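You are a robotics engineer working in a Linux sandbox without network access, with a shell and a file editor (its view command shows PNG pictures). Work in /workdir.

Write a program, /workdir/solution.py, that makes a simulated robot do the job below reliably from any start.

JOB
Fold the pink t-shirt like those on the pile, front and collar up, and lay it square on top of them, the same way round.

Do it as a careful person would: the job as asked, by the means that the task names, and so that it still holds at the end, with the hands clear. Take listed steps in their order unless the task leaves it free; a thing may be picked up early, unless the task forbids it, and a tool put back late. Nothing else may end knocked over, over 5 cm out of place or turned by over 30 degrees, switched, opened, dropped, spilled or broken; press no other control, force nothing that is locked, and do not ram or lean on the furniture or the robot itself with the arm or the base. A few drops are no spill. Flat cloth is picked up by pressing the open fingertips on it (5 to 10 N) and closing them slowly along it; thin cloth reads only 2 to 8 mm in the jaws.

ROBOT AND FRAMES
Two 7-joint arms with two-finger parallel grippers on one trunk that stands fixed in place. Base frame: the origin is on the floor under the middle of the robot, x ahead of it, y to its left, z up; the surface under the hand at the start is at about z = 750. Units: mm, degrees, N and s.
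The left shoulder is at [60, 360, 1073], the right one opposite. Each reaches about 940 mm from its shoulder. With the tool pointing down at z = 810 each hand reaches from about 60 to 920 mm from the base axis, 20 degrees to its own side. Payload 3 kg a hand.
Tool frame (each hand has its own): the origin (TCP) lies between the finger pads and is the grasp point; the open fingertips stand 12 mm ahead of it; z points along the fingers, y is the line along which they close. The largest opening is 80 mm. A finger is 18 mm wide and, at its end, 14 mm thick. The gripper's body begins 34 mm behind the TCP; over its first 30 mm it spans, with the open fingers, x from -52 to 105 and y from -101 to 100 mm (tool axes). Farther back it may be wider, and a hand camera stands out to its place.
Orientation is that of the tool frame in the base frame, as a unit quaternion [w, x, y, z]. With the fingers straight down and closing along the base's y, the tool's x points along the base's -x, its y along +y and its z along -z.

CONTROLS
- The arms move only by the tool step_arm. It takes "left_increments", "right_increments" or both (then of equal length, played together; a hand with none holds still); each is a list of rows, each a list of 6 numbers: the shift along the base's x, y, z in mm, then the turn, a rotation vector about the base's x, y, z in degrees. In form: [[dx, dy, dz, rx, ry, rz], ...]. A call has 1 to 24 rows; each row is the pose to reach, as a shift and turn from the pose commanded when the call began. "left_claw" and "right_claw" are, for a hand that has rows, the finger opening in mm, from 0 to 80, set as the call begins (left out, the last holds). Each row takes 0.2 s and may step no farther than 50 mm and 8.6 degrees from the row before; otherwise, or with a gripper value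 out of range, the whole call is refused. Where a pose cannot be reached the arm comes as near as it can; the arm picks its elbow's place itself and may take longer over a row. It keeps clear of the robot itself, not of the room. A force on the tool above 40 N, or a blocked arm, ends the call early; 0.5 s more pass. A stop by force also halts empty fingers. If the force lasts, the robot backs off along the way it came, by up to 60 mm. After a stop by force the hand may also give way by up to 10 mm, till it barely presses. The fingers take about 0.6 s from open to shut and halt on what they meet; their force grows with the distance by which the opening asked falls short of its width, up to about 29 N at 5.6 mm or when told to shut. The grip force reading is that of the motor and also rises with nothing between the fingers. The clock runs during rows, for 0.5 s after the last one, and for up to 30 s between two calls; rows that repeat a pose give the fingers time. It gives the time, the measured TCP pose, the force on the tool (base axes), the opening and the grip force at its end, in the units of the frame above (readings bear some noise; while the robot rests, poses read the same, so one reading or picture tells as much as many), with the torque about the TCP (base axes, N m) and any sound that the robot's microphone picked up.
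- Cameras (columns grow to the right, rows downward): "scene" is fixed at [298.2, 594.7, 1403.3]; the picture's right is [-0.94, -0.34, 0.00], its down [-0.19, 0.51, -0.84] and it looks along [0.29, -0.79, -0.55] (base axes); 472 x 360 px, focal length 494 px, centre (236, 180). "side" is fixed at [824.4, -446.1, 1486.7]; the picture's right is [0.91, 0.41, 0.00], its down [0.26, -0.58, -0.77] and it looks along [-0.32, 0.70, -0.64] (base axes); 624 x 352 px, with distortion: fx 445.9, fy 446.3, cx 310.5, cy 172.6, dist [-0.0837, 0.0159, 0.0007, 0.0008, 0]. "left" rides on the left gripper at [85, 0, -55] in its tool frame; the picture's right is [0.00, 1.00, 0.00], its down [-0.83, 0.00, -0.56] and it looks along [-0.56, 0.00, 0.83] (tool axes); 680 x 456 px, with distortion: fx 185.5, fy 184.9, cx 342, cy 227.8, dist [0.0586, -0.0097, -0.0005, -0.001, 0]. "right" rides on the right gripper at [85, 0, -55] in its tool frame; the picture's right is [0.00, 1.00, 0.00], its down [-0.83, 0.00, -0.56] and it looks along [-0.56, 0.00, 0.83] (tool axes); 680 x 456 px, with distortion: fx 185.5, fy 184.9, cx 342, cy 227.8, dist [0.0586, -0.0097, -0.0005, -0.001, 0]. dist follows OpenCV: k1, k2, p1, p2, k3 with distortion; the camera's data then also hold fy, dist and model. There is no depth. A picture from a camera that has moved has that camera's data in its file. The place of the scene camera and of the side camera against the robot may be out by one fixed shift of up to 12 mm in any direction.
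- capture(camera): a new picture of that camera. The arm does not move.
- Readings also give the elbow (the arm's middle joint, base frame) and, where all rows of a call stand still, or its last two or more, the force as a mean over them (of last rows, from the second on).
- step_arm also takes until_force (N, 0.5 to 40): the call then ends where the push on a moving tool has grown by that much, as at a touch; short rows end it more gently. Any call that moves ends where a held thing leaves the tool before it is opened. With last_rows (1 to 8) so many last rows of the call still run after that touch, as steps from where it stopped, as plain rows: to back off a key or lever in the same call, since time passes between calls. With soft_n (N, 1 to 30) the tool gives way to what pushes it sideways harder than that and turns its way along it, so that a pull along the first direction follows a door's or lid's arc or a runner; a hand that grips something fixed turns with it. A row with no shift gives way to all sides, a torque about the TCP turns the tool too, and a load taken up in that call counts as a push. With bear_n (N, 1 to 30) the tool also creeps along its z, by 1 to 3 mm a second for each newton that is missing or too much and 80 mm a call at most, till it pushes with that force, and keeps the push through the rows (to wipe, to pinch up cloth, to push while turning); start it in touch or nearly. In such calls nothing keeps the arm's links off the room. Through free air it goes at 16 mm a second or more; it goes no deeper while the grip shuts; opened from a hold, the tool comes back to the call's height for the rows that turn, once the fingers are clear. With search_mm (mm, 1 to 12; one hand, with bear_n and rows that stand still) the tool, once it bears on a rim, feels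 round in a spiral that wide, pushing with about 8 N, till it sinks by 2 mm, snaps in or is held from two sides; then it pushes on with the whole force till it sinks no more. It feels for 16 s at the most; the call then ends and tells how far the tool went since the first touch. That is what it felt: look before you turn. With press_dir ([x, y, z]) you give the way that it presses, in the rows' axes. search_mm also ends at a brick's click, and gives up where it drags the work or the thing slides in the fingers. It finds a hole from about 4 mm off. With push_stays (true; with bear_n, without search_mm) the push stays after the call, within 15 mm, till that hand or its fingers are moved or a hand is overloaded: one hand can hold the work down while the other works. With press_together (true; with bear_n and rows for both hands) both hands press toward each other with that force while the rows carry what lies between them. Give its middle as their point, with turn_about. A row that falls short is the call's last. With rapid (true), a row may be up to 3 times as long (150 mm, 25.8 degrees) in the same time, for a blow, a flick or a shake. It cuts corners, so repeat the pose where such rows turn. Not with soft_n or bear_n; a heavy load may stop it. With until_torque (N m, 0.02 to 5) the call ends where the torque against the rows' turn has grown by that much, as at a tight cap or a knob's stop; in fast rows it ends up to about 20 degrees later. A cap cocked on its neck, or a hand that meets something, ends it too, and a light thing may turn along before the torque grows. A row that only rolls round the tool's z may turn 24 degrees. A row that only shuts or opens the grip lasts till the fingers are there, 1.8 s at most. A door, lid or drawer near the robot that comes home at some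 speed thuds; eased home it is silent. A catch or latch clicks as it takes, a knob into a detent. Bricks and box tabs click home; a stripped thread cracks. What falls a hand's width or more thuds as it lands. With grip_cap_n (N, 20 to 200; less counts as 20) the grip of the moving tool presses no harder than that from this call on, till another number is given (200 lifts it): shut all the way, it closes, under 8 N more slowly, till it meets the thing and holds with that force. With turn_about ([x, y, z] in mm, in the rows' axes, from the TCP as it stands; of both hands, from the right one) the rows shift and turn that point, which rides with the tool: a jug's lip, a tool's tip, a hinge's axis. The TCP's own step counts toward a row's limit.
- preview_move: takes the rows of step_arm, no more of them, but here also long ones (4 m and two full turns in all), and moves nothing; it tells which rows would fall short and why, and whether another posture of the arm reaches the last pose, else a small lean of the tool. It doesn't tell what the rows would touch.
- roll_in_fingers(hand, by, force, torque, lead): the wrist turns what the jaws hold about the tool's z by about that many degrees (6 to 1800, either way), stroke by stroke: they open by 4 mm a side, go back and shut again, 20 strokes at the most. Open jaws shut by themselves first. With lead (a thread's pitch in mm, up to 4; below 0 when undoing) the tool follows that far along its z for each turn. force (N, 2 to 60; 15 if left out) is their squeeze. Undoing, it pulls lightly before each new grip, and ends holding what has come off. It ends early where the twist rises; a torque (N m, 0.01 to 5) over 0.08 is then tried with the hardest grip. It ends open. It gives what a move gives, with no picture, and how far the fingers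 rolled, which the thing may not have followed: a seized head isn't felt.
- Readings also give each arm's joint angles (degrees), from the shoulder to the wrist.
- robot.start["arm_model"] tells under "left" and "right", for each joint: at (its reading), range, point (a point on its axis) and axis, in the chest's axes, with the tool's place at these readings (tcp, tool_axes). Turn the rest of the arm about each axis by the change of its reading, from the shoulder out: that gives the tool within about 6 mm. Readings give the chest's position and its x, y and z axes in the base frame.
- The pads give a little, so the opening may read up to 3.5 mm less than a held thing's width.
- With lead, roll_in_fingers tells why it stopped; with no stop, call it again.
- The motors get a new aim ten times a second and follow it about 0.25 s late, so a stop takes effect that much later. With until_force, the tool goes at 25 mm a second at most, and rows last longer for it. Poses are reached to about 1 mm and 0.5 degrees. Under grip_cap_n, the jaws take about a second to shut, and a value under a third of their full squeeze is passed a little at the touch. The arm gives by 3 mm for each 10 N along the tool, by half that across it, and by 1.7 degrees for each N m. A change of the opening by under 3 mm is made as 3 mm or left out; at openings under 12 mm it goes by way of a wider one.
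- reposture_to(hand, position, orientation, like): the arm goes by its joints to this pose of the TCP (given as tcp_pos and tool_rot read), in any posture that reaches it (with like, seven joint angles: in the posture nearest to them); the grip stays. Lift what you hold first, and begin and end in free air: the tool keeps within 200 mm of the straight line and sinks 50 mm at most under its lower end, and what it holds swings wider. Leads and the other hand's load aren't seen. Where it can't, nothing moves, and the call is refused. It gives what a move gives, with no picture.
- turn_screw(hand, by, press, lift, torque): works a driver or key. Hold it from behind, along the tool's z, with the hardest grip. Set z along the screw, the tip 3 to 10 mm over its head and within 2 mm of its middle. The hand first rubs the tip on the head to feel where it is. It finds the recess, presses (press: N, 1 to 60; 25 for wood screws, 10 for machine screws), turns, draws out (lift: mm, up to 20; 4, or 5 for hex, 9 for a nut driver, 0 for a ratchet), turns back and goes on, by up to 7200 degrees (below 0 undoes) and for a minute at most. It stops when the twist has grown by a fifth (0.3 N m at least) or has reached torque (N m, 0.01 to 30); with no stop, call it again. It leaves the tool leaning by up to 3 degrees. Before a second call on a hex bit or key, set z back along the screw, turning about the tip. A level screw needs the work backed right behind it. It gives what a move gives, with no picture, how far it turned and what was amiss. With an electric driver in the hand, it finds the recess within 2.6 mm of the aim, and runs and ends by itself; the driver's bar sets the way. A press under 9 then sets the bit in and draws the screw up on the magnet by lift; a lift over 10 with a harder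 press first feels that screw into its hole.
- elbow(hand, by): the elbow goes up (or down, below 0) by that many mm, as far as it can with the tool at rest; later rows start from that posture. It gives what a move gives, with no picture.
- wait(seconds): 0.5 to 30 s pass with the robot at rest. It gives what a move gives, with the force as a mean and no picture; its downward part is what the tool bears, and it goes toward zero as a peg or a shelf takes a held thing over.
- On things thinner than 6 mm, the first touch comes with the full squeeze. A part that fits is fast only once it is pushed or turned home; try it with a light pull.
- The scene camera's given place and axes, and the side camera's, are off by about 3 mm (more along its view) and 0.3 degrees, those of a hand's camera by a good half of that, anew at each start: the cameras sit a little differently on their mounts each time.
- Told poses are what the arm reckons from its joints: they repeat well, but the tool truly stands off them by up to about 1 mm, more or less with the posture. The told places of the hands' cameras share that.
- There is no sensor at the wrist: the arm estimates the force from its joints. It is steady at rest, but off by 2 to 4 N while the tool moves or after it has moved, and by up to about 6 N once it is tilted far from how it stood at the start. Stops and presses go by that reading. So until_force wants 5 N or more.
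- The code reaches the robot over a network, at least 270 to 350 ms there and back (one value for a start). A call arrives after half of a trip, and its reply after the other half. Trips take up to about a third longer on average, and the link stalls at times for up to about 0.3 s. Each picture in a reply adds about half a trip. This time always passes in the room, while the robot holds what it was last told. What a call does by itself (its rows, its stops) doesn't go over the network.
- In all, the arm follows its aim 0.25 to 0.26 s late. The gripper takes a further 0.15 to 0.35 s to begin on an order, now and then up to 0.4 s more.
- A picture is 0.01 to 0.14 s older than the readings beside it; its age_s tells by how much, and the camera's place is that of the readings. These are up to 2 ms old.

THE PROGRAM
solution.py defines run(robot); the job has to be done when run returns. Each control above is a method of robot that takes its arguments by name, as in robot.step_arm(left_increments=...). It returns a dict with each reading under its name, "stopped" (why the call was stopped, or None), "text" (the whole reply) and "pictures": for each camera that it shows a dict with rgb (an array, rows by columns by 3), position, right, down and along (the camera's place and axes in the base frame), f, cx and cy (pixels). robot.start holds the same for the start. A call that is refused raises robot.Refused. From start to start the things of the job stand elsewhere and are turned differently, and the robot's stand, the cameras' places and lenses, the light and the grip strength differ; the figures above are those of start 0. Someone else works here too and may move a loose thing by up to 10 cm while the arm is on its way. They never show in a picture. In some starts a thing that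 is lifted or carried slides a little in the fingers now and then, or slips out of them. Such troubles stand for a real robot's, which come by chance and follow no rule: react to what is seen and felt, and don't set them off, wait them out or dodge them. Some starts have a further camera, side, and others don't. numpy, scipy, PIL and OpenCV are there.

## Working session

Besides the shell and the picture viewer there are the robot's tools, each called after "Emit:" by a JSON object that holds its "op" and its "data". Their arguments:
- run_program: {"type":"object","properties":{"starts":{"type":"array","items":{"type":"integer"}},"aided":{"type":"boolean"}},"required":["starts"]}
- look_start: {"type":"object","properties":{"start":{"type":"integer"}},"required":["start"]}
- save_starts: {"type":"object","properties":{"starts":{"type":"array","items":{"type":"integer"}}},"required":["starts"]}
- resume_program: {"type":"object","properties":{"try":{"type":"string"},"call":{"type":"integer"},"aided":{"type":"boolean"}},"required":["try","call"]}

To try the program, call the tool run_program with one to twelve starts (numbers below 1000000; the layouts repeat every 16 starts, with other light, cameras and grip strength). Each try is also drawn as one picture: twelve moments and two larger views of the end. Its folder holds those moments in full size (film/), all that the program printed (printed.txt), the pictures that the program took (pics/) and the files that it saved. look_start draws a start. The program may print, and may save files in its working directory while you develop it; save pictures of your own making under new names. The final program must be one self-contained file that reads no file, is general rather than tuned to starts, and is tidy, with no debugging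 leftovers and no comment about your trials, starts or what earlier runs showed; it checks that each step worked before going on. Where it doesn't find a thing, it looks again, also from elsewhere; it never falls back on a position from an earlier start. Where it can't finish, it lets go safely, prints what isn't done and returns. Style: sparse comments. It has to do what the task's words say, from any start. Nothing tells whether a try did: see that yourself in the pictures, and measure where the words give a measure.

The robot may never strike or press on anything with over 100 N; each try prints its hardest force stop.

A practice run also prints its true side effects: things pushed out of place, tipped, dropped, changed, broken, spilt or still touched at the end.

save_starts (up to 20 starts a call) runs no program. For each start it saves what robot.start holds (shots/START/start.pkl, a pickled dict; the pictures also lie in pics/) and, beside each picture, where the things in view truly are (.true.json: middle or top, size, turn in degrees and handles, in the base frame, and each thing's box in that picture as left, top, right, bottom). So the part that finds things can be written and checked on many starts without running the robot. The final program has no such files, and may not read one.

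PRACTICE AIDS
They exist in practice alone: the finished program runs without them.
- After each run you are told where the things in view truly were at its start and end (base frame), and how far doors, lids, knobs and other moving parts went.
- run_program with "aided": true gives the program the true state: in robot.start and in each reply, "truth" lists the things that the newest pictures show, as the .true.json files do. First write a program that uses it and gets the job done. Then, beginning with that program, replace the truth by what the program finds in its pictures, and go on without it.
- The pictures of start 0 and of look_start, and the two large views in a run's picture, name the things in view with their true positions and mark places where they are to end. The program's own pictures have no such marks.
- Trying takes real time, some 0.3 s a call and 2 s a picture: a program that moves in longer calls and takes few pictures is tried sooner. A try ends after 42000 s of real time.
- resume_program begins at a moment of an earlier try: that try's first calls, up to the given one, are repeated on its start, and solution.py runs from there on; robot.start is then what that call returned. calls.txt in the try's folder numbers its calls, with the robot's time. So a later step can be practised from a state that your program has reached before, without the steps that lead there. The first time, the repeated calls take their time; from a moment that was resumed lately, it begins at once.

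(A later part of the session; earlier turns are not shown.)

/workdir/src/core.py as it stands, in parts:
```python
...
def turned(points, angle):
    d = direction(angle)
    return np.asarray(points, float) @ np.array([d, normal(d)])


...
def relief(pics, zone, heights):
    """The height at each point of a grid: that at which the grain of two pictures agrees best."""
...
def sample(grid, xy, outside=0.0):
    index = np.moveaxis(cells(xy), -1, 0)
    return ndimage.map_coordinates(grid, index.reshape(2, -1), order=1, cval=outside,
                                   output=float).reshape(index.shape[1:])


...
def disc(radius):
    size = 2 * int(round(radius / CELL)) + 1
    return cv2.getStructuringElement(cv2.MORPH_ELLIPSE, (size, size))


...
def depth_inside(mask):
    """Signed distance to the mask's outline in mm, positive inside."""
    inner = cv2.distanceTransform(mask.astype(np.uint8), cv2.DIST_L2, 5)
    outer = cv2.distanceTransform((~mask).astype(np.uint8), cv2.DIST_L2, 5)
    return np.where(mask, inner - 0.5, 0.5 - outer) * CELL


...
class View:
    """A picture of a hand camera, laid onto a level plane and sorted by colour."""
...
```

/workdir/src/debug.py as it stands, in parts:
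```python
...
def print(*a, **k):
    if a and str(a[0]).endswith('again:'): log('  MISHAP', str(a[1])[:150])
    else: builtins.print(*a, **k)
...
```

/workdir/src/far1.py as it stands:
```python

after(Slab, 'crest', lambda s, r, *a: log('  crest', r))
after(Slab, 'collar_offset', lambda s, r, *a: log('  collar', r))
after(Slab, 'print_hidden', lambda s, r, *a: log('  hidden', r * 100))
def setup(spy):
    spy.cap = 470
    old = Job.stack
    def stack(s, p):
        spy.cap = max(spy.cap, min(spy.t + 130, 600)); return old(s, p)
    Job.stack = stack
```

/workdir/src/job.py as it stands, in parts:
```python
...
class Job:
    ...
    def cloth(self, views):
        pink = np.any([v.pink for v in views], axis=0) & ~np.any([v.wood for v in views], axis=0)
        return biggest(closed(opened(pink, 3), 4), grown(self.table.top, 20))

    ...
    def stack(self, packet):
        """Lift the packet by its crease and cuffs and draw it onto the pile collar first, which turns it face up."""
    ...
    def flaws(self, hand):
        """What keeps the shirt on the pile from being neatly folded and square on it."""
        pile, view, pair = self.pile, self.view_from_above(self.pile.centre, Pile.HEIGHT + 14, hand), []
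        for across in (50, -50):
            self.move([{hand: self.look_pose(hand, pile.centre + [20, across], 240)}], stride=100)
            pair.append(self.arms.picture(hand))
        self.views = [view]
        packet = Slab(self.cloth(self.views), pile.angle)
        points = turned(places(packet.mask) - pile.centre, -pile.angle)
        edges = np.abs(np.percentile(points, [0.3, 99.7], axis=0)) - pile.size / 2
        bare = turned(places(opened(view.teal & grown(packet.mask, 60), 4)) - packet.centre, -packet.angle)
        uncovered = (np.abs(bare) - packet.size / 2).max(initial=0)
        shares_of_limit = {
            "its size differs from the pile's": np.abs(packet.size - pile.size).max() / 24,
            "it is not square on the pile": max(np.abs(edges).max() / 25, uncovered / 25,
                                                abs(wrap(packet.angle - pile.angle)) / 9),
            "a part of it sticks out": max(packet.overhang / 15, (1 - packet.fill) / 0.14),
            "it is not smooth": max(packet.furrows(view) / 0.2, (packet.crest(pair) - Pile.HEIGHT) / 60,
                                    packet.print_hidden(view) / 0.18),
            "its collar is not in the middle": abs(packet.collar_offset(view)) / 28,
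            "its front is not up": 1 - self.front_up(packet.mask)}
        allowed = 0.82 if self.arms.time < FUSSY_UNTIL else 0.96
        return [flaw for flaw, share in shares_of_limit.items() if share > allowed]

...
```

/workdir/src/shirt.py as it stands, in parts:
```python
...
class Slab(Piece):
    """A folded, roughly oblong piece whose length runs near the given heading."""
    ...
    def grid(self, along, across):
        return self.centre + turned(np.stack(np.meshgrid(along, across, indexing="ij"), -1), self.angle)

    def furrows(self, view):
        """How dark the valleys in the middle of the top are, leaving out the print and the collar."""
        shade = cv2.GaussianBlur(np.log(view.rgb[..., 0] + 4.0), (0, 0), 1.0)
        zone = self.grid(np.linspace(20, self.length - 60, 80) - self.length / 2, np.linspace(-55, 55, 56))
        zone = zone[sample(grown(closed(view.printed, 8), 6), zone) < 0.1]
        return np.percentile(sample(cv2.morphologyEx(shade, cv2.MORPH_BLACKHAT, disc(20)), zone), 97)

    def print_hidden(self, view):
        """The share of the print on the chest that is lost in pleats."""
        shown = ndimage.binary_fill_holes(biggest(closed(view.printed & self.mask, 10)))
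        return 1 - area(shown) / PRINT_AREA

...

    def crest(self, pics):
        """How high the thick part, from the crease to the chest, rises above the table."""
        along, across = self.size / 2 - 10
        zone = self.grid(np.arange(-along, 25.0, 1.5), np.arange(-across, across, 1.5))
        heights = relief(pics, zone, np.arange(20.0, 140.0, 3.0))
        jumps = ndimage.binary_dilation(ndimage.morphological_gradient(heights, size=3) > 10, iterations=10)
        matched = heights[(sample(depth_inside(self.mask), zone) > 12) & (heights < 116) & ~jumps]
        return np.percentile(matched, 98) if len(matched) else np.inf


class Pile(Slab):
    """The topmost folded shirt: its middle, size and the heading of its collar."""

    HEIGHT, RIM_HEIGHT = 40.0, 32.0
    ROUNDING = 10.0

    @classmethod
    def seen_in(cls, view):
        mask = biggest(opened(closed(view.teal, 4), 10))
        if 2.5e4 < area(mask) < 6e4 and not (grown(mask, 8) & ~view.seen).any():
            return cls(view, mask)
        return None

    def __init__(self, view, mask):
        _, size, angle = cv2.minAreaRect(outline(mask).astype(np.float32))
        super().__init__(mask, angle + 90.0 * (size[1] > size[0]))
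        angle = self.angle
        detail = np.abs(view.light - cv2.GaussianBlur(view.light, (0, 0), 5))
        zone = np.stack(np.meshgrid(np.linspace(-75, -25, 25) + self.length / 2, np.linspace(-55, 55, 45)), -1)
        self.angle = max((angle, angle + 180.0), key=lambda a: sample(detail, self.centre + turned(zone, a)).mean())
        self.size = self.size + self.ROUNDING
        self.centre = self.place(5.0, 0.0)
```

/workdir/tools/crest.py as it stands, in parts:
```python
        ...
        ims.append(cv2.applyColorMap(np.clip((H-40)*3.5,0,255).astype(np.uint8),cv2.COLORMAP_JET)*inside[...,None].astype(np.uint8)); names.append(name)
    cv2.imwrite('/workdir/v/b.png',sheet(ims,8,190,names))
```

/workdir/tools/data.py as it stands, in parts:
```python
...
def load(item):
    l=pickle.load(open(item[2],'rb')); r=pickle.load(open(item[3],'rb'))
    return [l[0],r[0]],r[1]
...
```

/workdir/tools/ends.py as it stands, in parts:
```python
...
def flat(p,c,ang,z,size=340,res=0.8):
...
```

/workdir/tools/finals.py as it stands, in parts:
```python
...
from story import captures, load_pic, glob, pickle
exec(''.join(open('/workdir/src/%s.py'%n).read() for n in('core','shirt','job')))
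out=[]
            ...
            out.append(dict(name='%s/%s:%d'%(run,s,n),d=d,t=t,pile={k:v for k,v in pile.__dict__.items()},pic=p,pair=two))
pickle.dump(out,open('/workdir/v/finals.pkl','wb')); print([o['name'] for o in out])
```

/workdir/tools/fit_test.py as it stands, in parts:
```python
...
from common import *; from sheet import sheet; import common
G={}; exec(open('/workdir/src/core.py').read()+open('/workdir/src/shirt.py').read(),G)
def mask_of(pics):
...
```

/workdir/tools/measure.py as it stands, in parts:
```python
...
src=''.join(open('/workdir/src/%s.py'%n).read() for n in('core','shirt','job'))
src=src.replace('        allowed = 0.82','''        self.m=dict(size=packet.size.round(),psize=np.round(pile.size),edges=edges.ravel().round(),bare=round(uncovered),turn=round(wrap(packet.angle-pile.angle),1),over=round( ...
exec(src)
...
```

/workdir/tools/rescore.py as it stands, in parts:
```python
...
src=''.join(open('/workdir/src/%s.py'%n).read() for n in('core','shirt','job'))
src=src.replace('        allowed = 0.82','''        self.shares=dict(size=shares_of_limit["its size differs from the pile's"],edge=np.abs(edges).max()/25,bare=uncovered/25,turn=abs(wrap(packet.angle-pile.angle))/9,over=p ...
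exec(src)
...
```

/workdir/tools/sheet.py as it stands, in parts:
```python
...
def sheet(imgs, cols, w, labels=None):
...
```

View /workdir/v/e2.png

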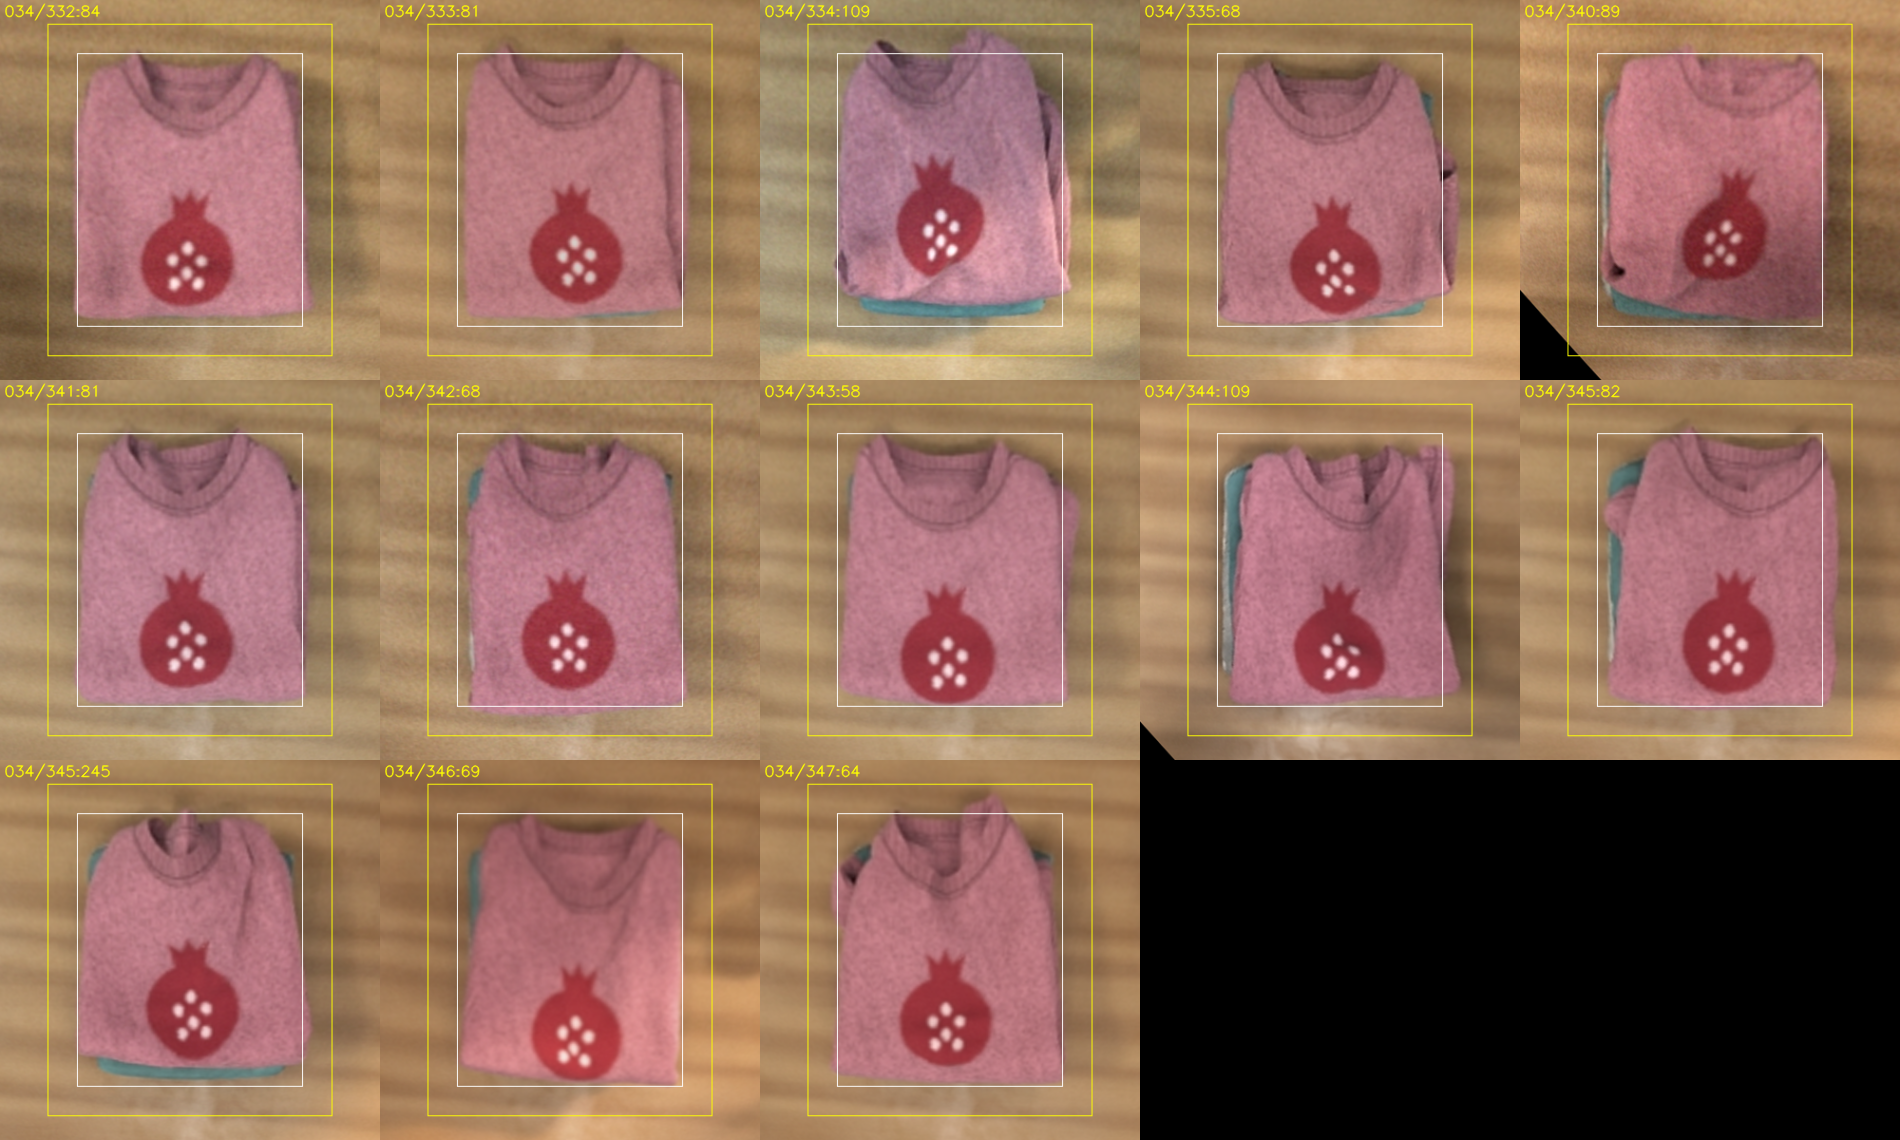

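View /workdir/runs/034_start345/film.png

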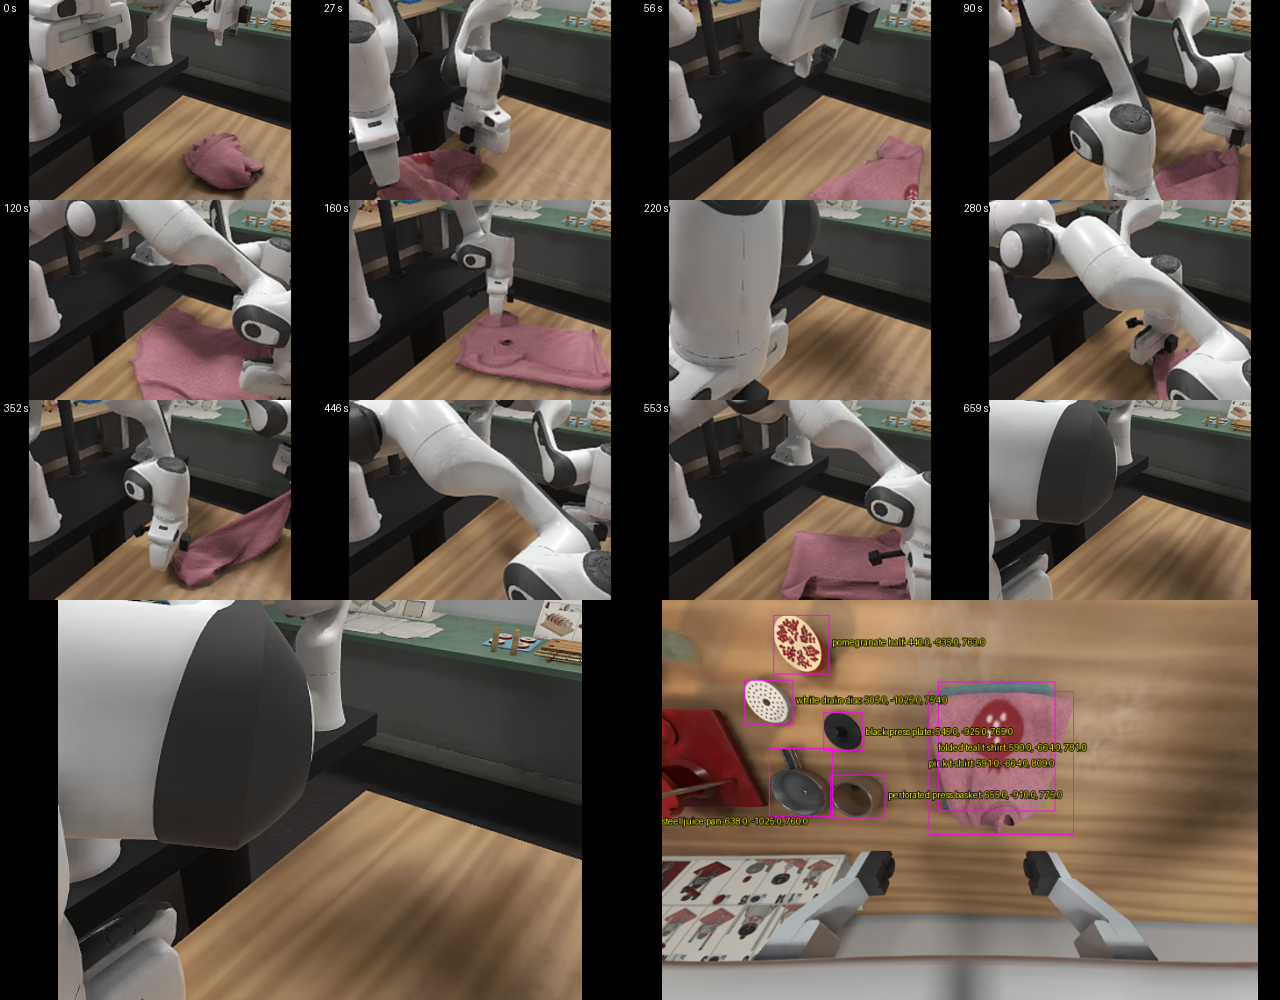

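```bash
cd /workdir && cat tools/story.py | head -60; python tools/story.py 034 345 470 660
```

```text
# story.py RUN start [from to]: every right-hand look flattened (with the left one where it is missing)
import sys; sys.path.insert(0,'/workdir/tools'); sys.path.insert(0,'/workdir/src')
from common import *; from sheet import sheet
import core
def flat(p,size=760,res=2.4,z=757):
    v=core.View(p); m=core.biggest(core.opened(v.pink&~v.wood,8)); P=core.places(m)
    c=np.round((P.min(0)+P.max(0))/2,-1) if len(P)>500 else p['position'][:2]
    x0,x1,y0,y1=c[0]-size/2,c[0]+size/2,c[1]-size/2,c[1]+size/2
    im=ortho(p,z,x0,x1,y0,y1,res)[:,:,::-1].copy()
    im=np.clip(im*(150/max(np.percentile(im,85),1)),0,255).astype(np.uint8)
    px=lambda q:(int((y1-q[1])/res),int((x1-q[0])/res))
    for x in range(int(x0//200+1)*200,int(x1),200): cv2.putText(im,str(x),(0,px((x,0))[1]+4),0,0.35,(255,255,255),1)
    for y in range(int(y0//200+1)*200,int(y1),200): cv2.putText(im,str(y),(px((0,y))[0]-12,im.shape[0]-3),0,0.35,(255,255,255),1)
    return im
def captures(run,s):
    d='/workdir/runs/%s_start%s/'%(run,s)
    if glob.glob(d+'cap*.pkl'):
        T={int(l.split()[0]):float(l.split()[1]) for l in open(d+'calls.txt') if l[0].isdigit()}
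        return [(n,T.get(n,0),f) for f in sorted(glob.glob(d+'cap*.pkl')) for n in [int(f.split('/cap')[-1][:3])]]
    calls=[l.split() for l in open(d+'calls.txt') if 'capture' in l]
    fs=[f for f in sorted(glob.glob(d+'pics/*.png')) if not f.split('/')[-1].startswith('000')]
    return [(int(c[0]),float(c[1]),f) for c,f in zip(calls,fs)]
if __name__=='__main__':
    run,s=sys.argv[1:3]; lo,hi=(float(x) for x in (sys.argv[3:5] or (0,1e4)))
    C=captures(run,s); keep=[c for i,c in enumerate(C) if lo<=c[1]<=hi and not(i+1<len(C) and C[i+1][0]==c[0]+1)]
    cv2.imwrite('/workdir/v/a.png',sheet([flat(load_pic(f)) for _,_,f in keep],6,300,['#%d %ds %s'%(n,t,f.split('/')[-1][:5]) for n,t,f in keep]))
```

View /workdir/v/a.png

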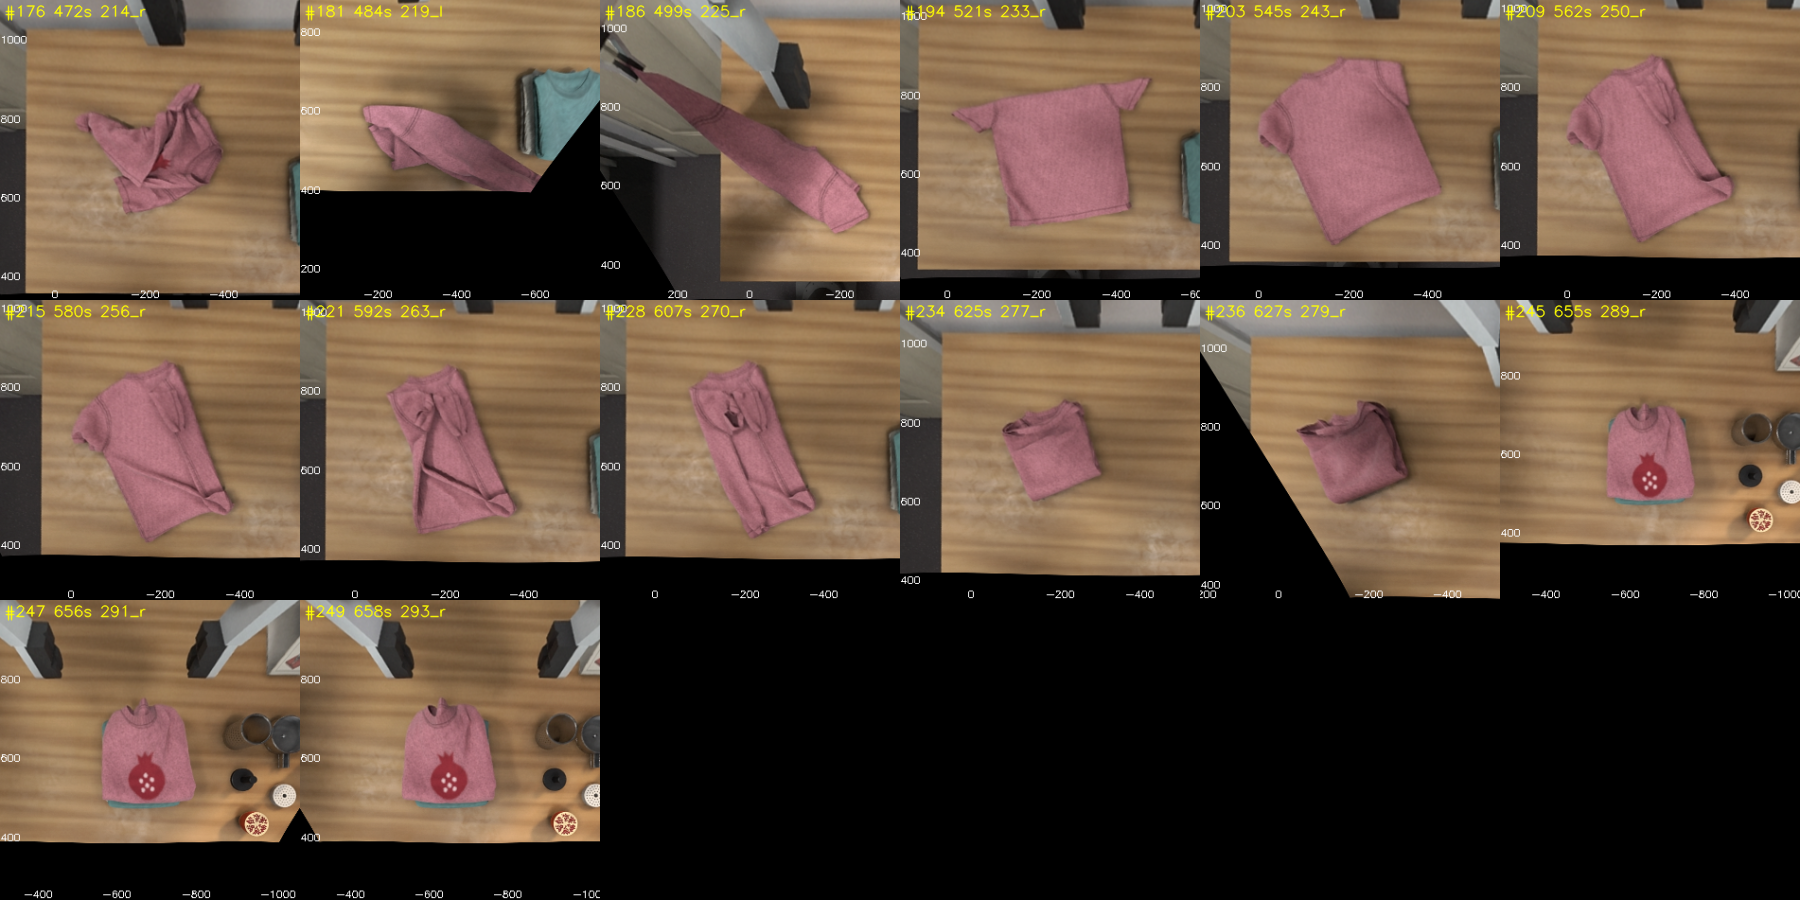

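```bash
cd /workdir && python tools/finals.py > /dev/null && cat > tools/collar.py <<'EOF'
import sys,pickle; sys.path.insert(0,'/workdir/tools')
from ends import flat, sheet
exec(''.join(open('/workdir/src/%s.py'%n).read() for n in('core','shirt','job')))
class A: time=0
def arc(self, view):
    shade = cv2.GaussianBlur(np.log(view.rgb[..., 0] + 4.0), (0, 0), 0.6)
    seams = cv2.morphologyEx(shade, cv2.MORPH_BLACKHAT, disc(6)).clip(max=0.2)
    depth, middle, bend, across = np.meshgrid(np.arange(38.0, 92.0, 1.5), np.arange(-54.0, 55.0, 2.0),
                                              np.arange(0.007, 0.045, 0.002), np.linspace(-42, 42, 29))
    arcs = np.stack([self.length / 2 - depth + bend * across ** 2, middle + across], -1)
    sc=sample(seams, self.centre + turned(arcs, self.angle)).mean(axis=-1); i=np.argmax(sc)
    return depth[...,0].flat[i],middle[...,0].flat[i],bend[...,0].flat[i],sc.max()
def top(self,pics,lo,hi):
    along, across = self.size / 2 - 10
    zone = self.grid(np.arange(25.0, along+10, 1.5), np.arange(-across, across, 1.5))
    heights = relief(pics, zone, np.arange(20.0, 140.0, 3.0))
    jumps = ndimage.binary_dilation(ndimage.morphological_gradient(heights, size=3) > 10, iterations=6)
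    m = heights[(sample(depth_inside(self.mask), zone) > 12) & (heights < 116) & ~jumps]
    return np.percentile(m,[50,90,98]) if len(m) else [0,0,0]
R=[]
for o in pickle.load(open('/workdir/v/finals.pkl','rb')):
    if o['name']<'023' or len(o['pair'])<2: continue
    pile=Pile.__new__(Pile); pile.__dict__=o['pile']; j=Job.__new__(Job); j.table=A(); j.table.top=pile.mask
    v=View(o['pic'],54); p=Slab(j.cloth([v]),pile.angle); d,m,b,s=arc(p,v); h=top(p,o['pair'],0,0)
    im=flat(o['pic'],pile.centre,pile.angle,804,300,1.15)
    cv2.putText(im,'b%d h%d/%d/%d'%(b*1000,*h),(4,254),0,0.6,(255,255,255),2)
    R.append((b,h[1],o['name'][4:],im))
R.sort(key=lambda r:-r[0]); print([(r[2],round(r[0]*1000),r[1]) for r in R])
cv2.imwrite('/workdir/v/a.png',sheet([r[3] for r in R[:32]],8,240,[r[2] for r in R[:32]]))
R.sort(key=lambda r:-r[1]); cv2.imwrite('/workdir/v/b.png',sheet([r[3] for r in R[:24]],8,240,[r[2] for r in R[:24]]))
EOF
python tools/collar.py
```

```text
[('327:68', 39, np.float64(71.0)), ('191:57', 33, np.float64(74.0)), ('210:112', 31, np.float64(83.0)), ('325:77', 31, np.float64(77.0)), ('345:82', 31, np.float64(77.0)), ('190:99', 29, np.float64(86.0)), ('204:103', 29, np.float64(77.0)), ('214:61', 29, np.float64(71.0)), ('248:106', 29, np.float64(77.0)), ('323:88', 29, np.float64(71.0)), ('331:60', 29, np.float64(77.0)), ('334:109', 29, np.float64(74.0)), ('179:96', 27, np.float64(80.0)), ('181:102', 27, np.float64(74.0)), ('198:67', 27, np.float64(77.0)), ('203:67', 27, np.float64(80.0)), ('322:67', 27, np.float64(74.0)), ('196:91', 25, np.float64(83.0)), ('212:167', 25, np.float64(83.0)), ('296:91', 25, np.float64(80.0)), ('326:88', 25, np.float64(71.0)), ('335:68', 25, np.float64(83.0)), ('344:109', 25, np.float64(71.0)), ('186:66', 23, np.float64(68.0)),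 ('264:99', 23, np.float64(77.0)), ('320:73', 23, np.float64(74.0)), ('345:245', 23, np.float64(95.0)), ('176:76', 21, np.float64(74.0)), ('206:105', 21, np.float64(68.0)), ('308:89', 21, np.float64(80.0)), ('332:84', 21, np.float64(74.0)), ('333:81', 21, np.float64(71.0)), ('341:81', 21, np.float64(77.0)), ('347:64', 21, np.float64(77.0)), ('189:87', 19, np.float64(74.0)), ('346:69', 19, np.float64(77.0)), ('193:169', 17, np.float64(80.0)), ('199:59', 17, np.float64(77.0)), ('202:60', 17, np.float64(74.0)), ('209:72', 17, np.float64(74.0)), ('213:77', 17, np.float64(74.0)), ('232:108', 17, np.float64(74.0)), ('292:73', 17, np.float64(80.0)), ('312:129', 17, np.float64(83.0)), ('178:80', 15, np.float64(80.0)), ('201:119', 15, np.float64(86.0)), ('205:80', 15, np.float64(74.0)), ('209:158', 15, np.float64(71.0)), ('228:74', 15, np.float64(77.0)), ('276:108', 15, np.float64(77.0)), ('320:169', 15, np.float64(71.0)), ('329:58', 15, np.float64(74.0)), ('330:69', 15, np.float64(77.0)), ('342:68', 15, np.float64(77.0)), ('187:120', 13, np.float64(74.0)), ('194:86', 13, np.float64(77.0)), ('195:76', 13, np.float64(74.0)), ('207:80', 13, np.float64(80.0)), ('210:198', 13, np.float64(80.0)), ('211:161', 13, np.float64(71.0)), ('215:58', 13, np.float64(80.0)), ('280:89', 13, np.float64(83.0)), ('321:73', 13, np.float64(74.0)), ('343:58', 13, np.float64(74.0)), ('183:65', 11, np.float64(74.0)), ('192:71', 11, np.float64(74.0)), ('197:77', 11, np.float64(77.0)), ('200:160', 11, np.float64(92.0)), ('208:77', 11, np.float64(77.0)), ('208:159', 11, np.float64(74.0)), ('211:77', 11, np.float64(77.0)), ('244:84', 11, np.float64(83.0)), ('308:192', 11, np.float64(80.0)), ('324:94', 11, np.float64(83.0)), ('328:135', 11, np.float64(74.0)), ('260:166', 9, np.float64(83.0)), ('340:89', 9, np.float64(77.0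))]
```

View /workdir/v/a.png

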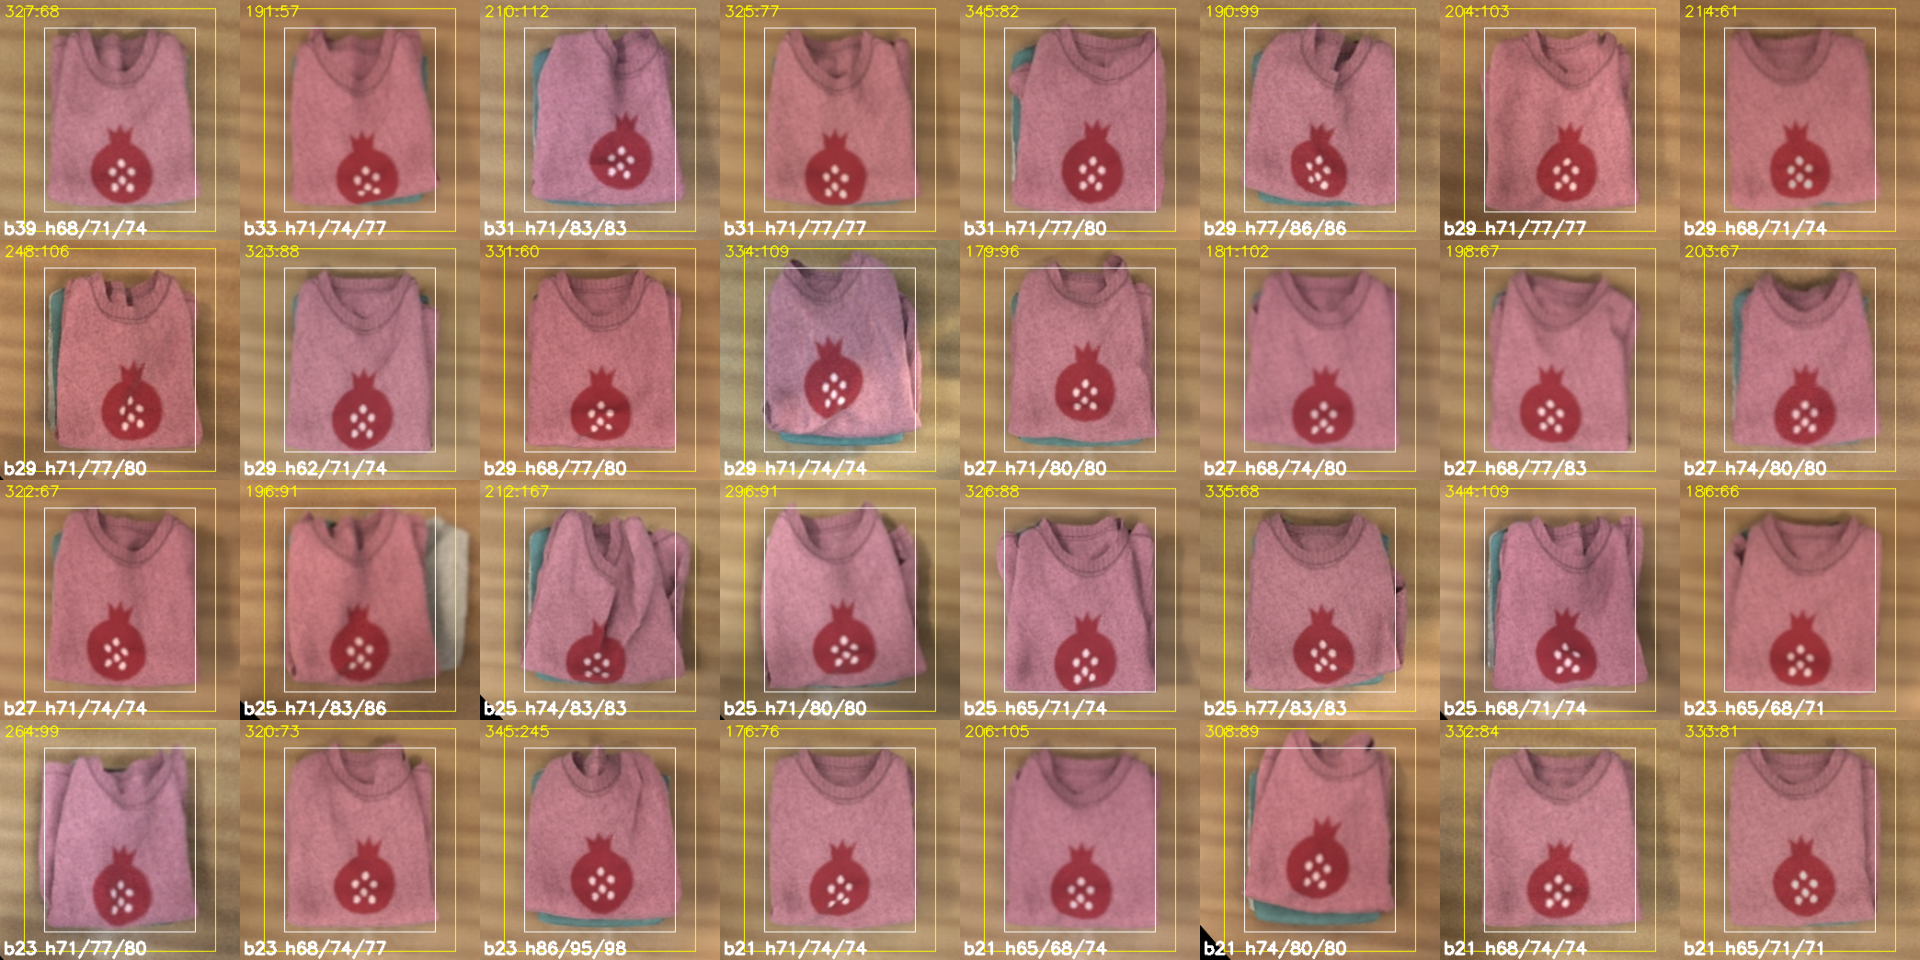

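View /workdir/v/b.png

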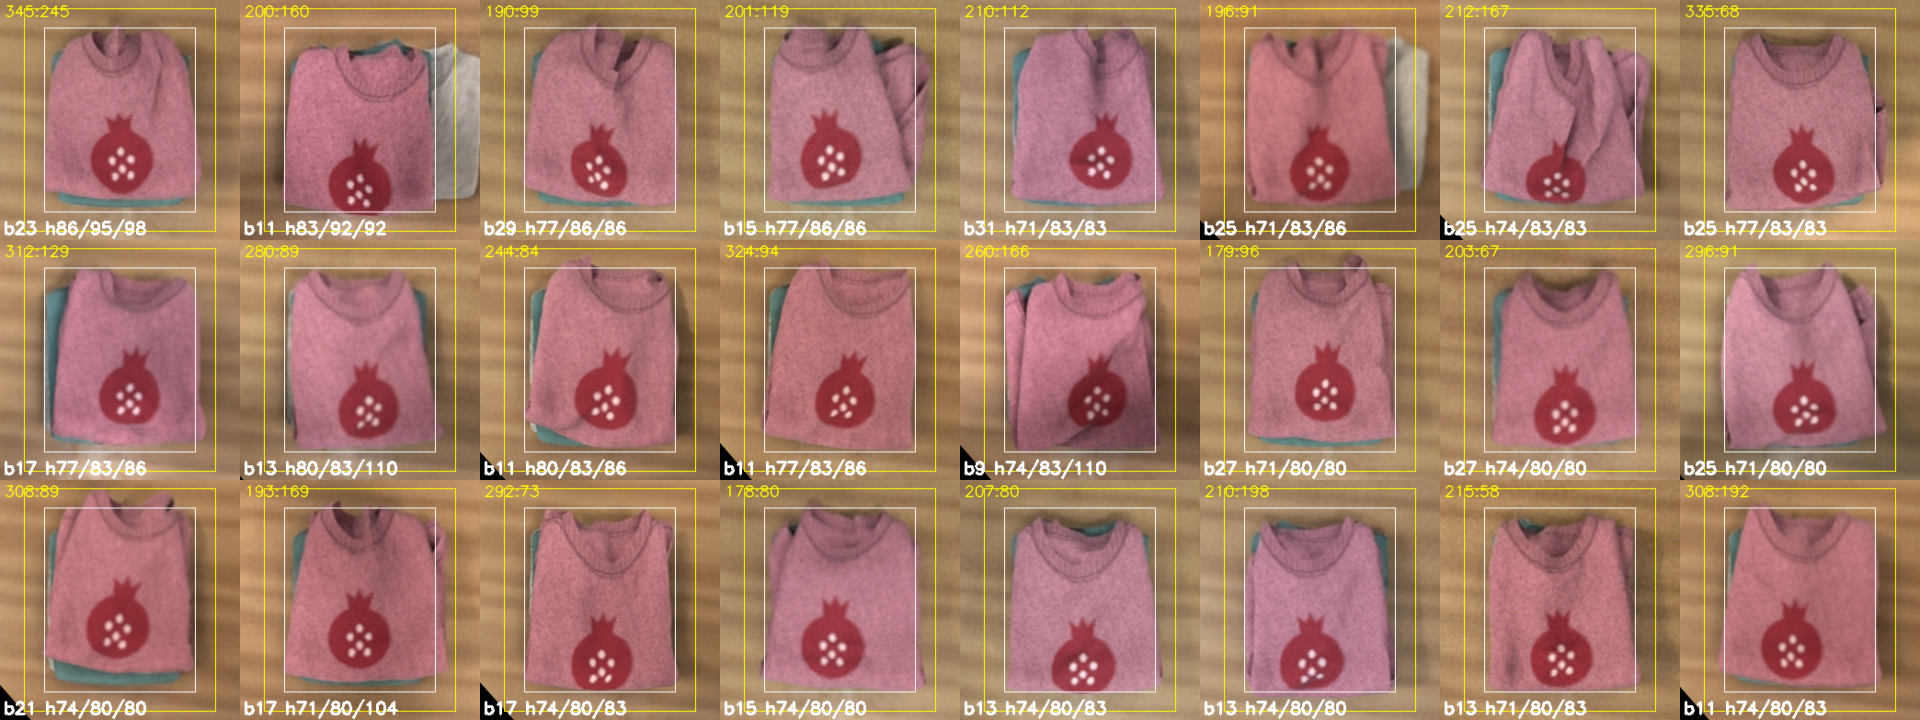

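```bash
cd /workdir && grep -n -i -B3 -A3 "force\b.*stop\|stopped\|stop" runs/034_start340/calls.txt | cut -c1-260 | head -60; tail -28 runs/034_start340/calls.txt | cut -c1-200
```

```text
84 233.7 s step_arm
85 238.3 s step_arm
86 241.4 s step_arm
87 245.5 s step_arm
88 248.5 s step_arm
89 248.9 s capture
90 250.4 s step_arm
91 250.8 s capture
92 252.7 s step_arm
93 253.0 s capture
94 257.5 s step_arm
95 259.6 s reposture_to
96 264.3 s step_arm
97 266.9 s step_arm
98 270.2 s step_arm
99 270.5 s capture
100 274.1 s step_arm
101 275.3 s reposture_to
102 280.2 s step_arm
103 282.8 s step_arm
104 286.1 s step_arm
105 286.5 s capture
106 290.4 s step_arm
107 291.5 s reposture_to
108 296.0 s step_arm
109 298.7 s step_arm
110 301.9 s step_arm
111 302.2 s capture
```

View /workdir/v/e1.png

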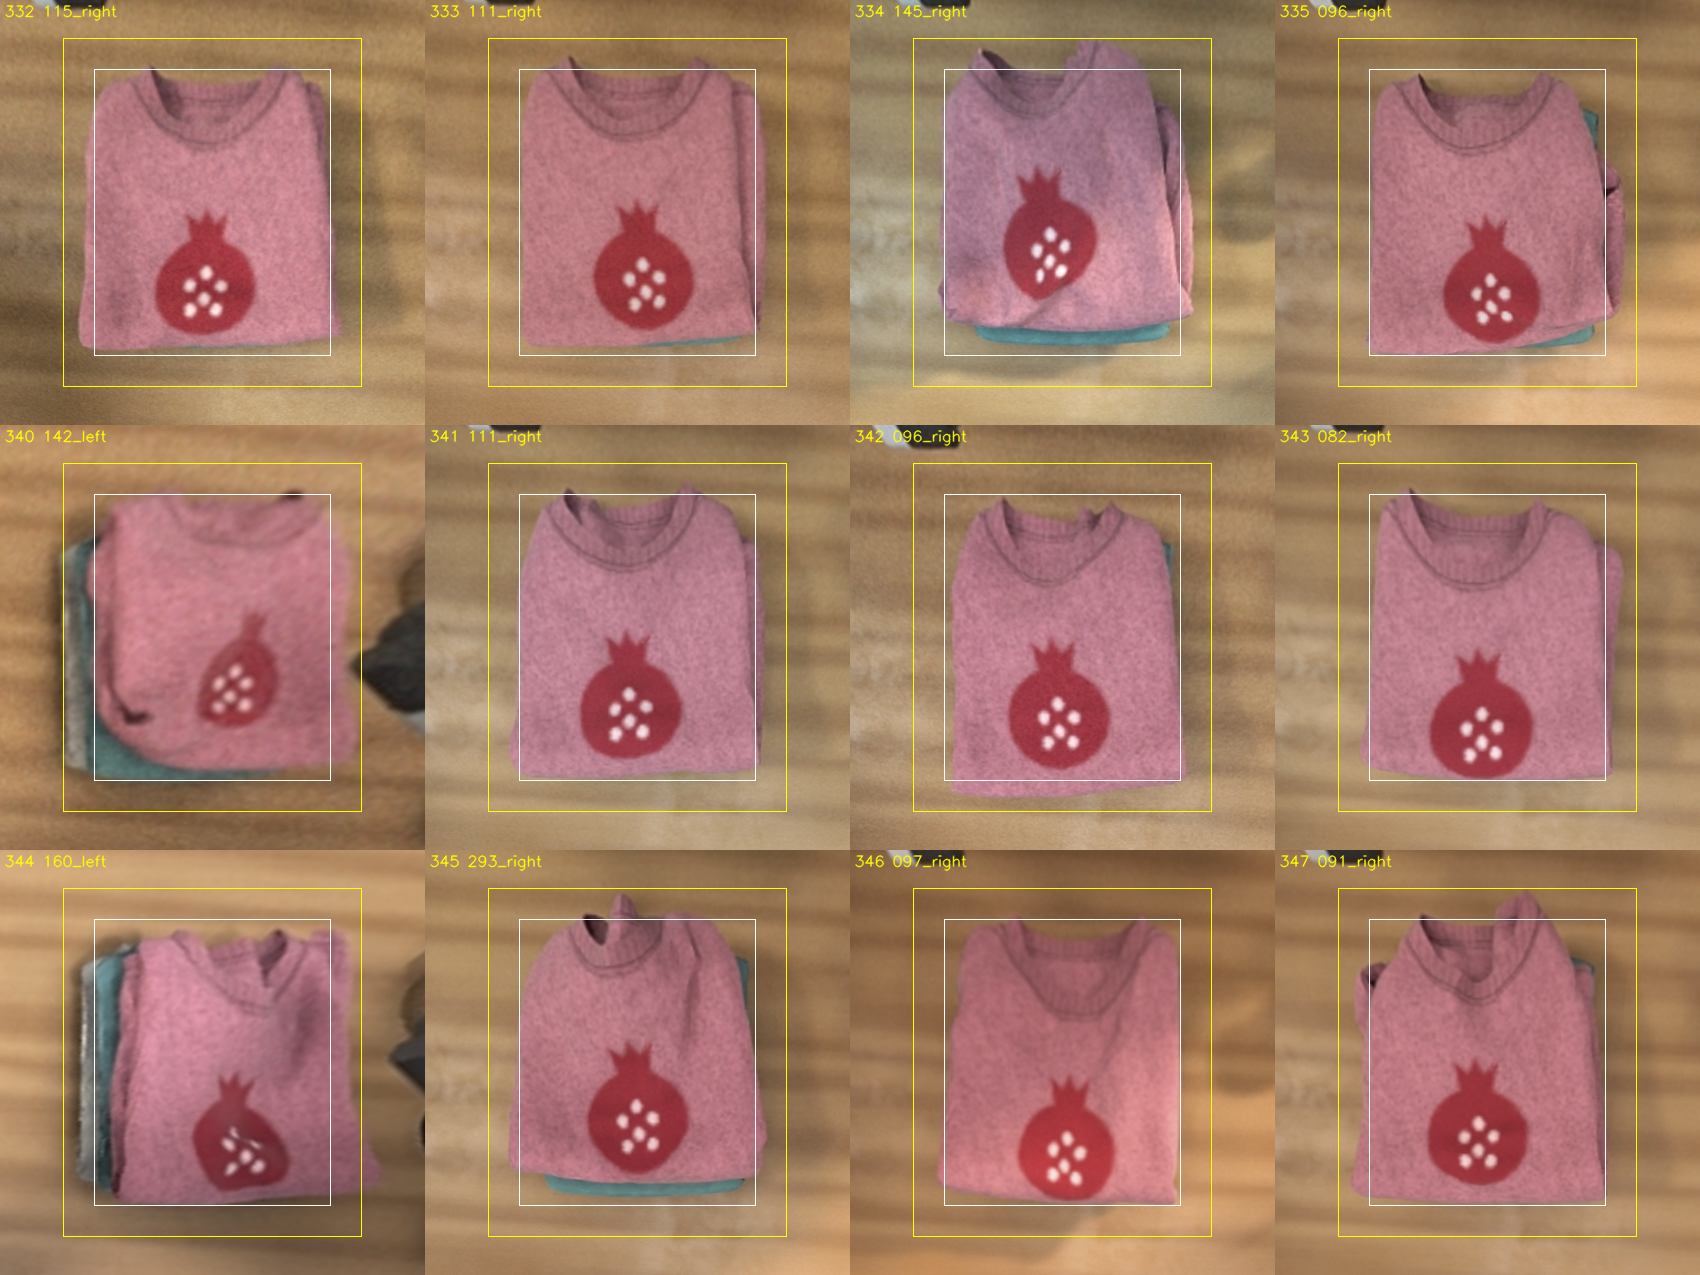

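```bash
cd /workdir && for f in core shirt job; do cp src/$f.py src/${f}_033.py; done && python - <<'EOF'
p='/workdir/src/shirt.py'; s=open(p).read()
old=s[s.index('    def crest(self, pics):'):s.index('class Pile(Slab):')]
new='''    def crest(self, pics, start, stop, percentile):
        """How high the top rises above the table between two places along its length."""
        across = self.width / 2 - 10
        zone = self.grid(np.arange(start, stop, 1.5), np.arange(-across, across, 1.5))
        heights = relief(pics, zone, np.arange(20.0, 140.0, 3.0))
        jumps = ndimage.binary_dilation(ndimage.morphological_gradient(heights, size=3) > 10, iterations=10)
        matched = heights[(sample(depth_inside(self.mask), zone) > 12) & (heights < 116) & ~jumps]
        return np.percentile(matched, percentile) if len(matched) else np.inf


'''
open(p,'w').write(s.replace(old,new))
p='/workdir/src/job.py'; s=open(p).read()
s=s.replace('''        shares_of_limit = {
''','''        chest = packet.crest(pair, 10 - packet.length / 2, 25.0, 98) - Pile.HEIGHT
        collar = packet.crest(pair, 25.0, packet.length / 2, 90) - Pile.HEIGHT
        shares_of_limit = {
''')
s=s.replace('''            "it is not smooth": max(packet.furrows(view) / 0.2, (packet.crest(pair) - Pile.HEIGHT) / 60,
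                                    packet.print_hidden(view) / 0.18),
''','''            "it is not smooth": max(packet.furrows(view) / 0.2, chest / 60, packet.print_hidden(view) / 0.18),
            "its collar is bunched": collar / 55,
''')
open(p,'w').write(s)
for t in ('measure','rescore'):
    p='/workdir/tools/%s.py'%t; s=open(p).read()
    s=s.replace('crest=round(packet.crest(pair))','chest=round(chest),colh=round(min(collar,999))').replace('crest=(packet.crest(pair)-40)/60','crest=chest/60,colh=collar/55')
    open(p,'w').write(s)
EOF
diff src/job_033.py src/job.py; grep -n "crest(" src/debug.py src/var1.py src/ghost.py src/far1.py; cp v/finals.pkl v/finals_run.pkl && python tools/measure.py | awk '{for(i=1;i<=NF;i++) if($i~/^colh=/) c=$i; m=$0; sub(/.*collar=-?[0-9]+ /,"",m); print c,$1,m}' | sort -t= -k2 -n -r | awk 'NR<=22 || /bunched/' ; python tools/rescore.py
```

```text
546a547,548
>         chest = packet.crest(pair, 10 - packet.length / 2, 25.0, 98) - Pile.HEIGHT
>         collar = packet.crest(pair, 25.0, packet.length / 2, 90) - Pile.HEIGHT
552,553c554,555
<             "it is not smooth": max(packet.furrows(view) / 0.2, (packet.crest(pair) - Pile.HEIGHT) / 60,
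<                                     packet.print_hidden(view) / 0.18),
---
>             "it is not smooth": max(packet.furrows(view) / 0.2, chest / 60, packet.print_hidden(view) / 0.18),
>             "its collar is bunched": collar / 55,
colh=55 034/345:245 ['its collar is bunched']
colh=52 025/200:160 ['it is not square on the pile', 'its collar is bunched', 'its collar is not in the middle']
colh=46 025/201:119 ['it is not smooth', 'its collar is bunched']
colh=46 023/190:99 ['it is not smooth', 'its collar is bunched']
colh=46 021/168:83 ['it is not smooth', 'its collar is bunched']
colh=43 034/335:68 []
colh=43 033/324:94 []
colh=43 031/312:129 []
colh=43 031/280:89 []
colh=43 031/260:166 ['its collar is not in the middle']
colh=43 031/244:84 []
colh=43 028/212:167 ['it is not square on the pile', 'a part of it sticks out', 'it is not smooth']
colh=43 028/210:112 ['it is not smooth', 'its collar is not in the middle']
colh=43 025/196:91 ['it is not smooth']
colh=40 034/345:82 ['a part of it sticks out']
colh=40 031/308:89 ['it is not square on the pile']
colh=40 031/308:192 []
colh=40 031/296:91 []
colh=40 031/292:73 []
colh=40 031/276:108 ['it is not square on the pile', 'it is not smooth', 'its collar is not in the middle']
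colh=40 028/215:58 []
colh=40 028/210:198 []
77 [np.int64(27), np.int64(57), np.int64(62), np.int64(65), np.int64(71)]
```

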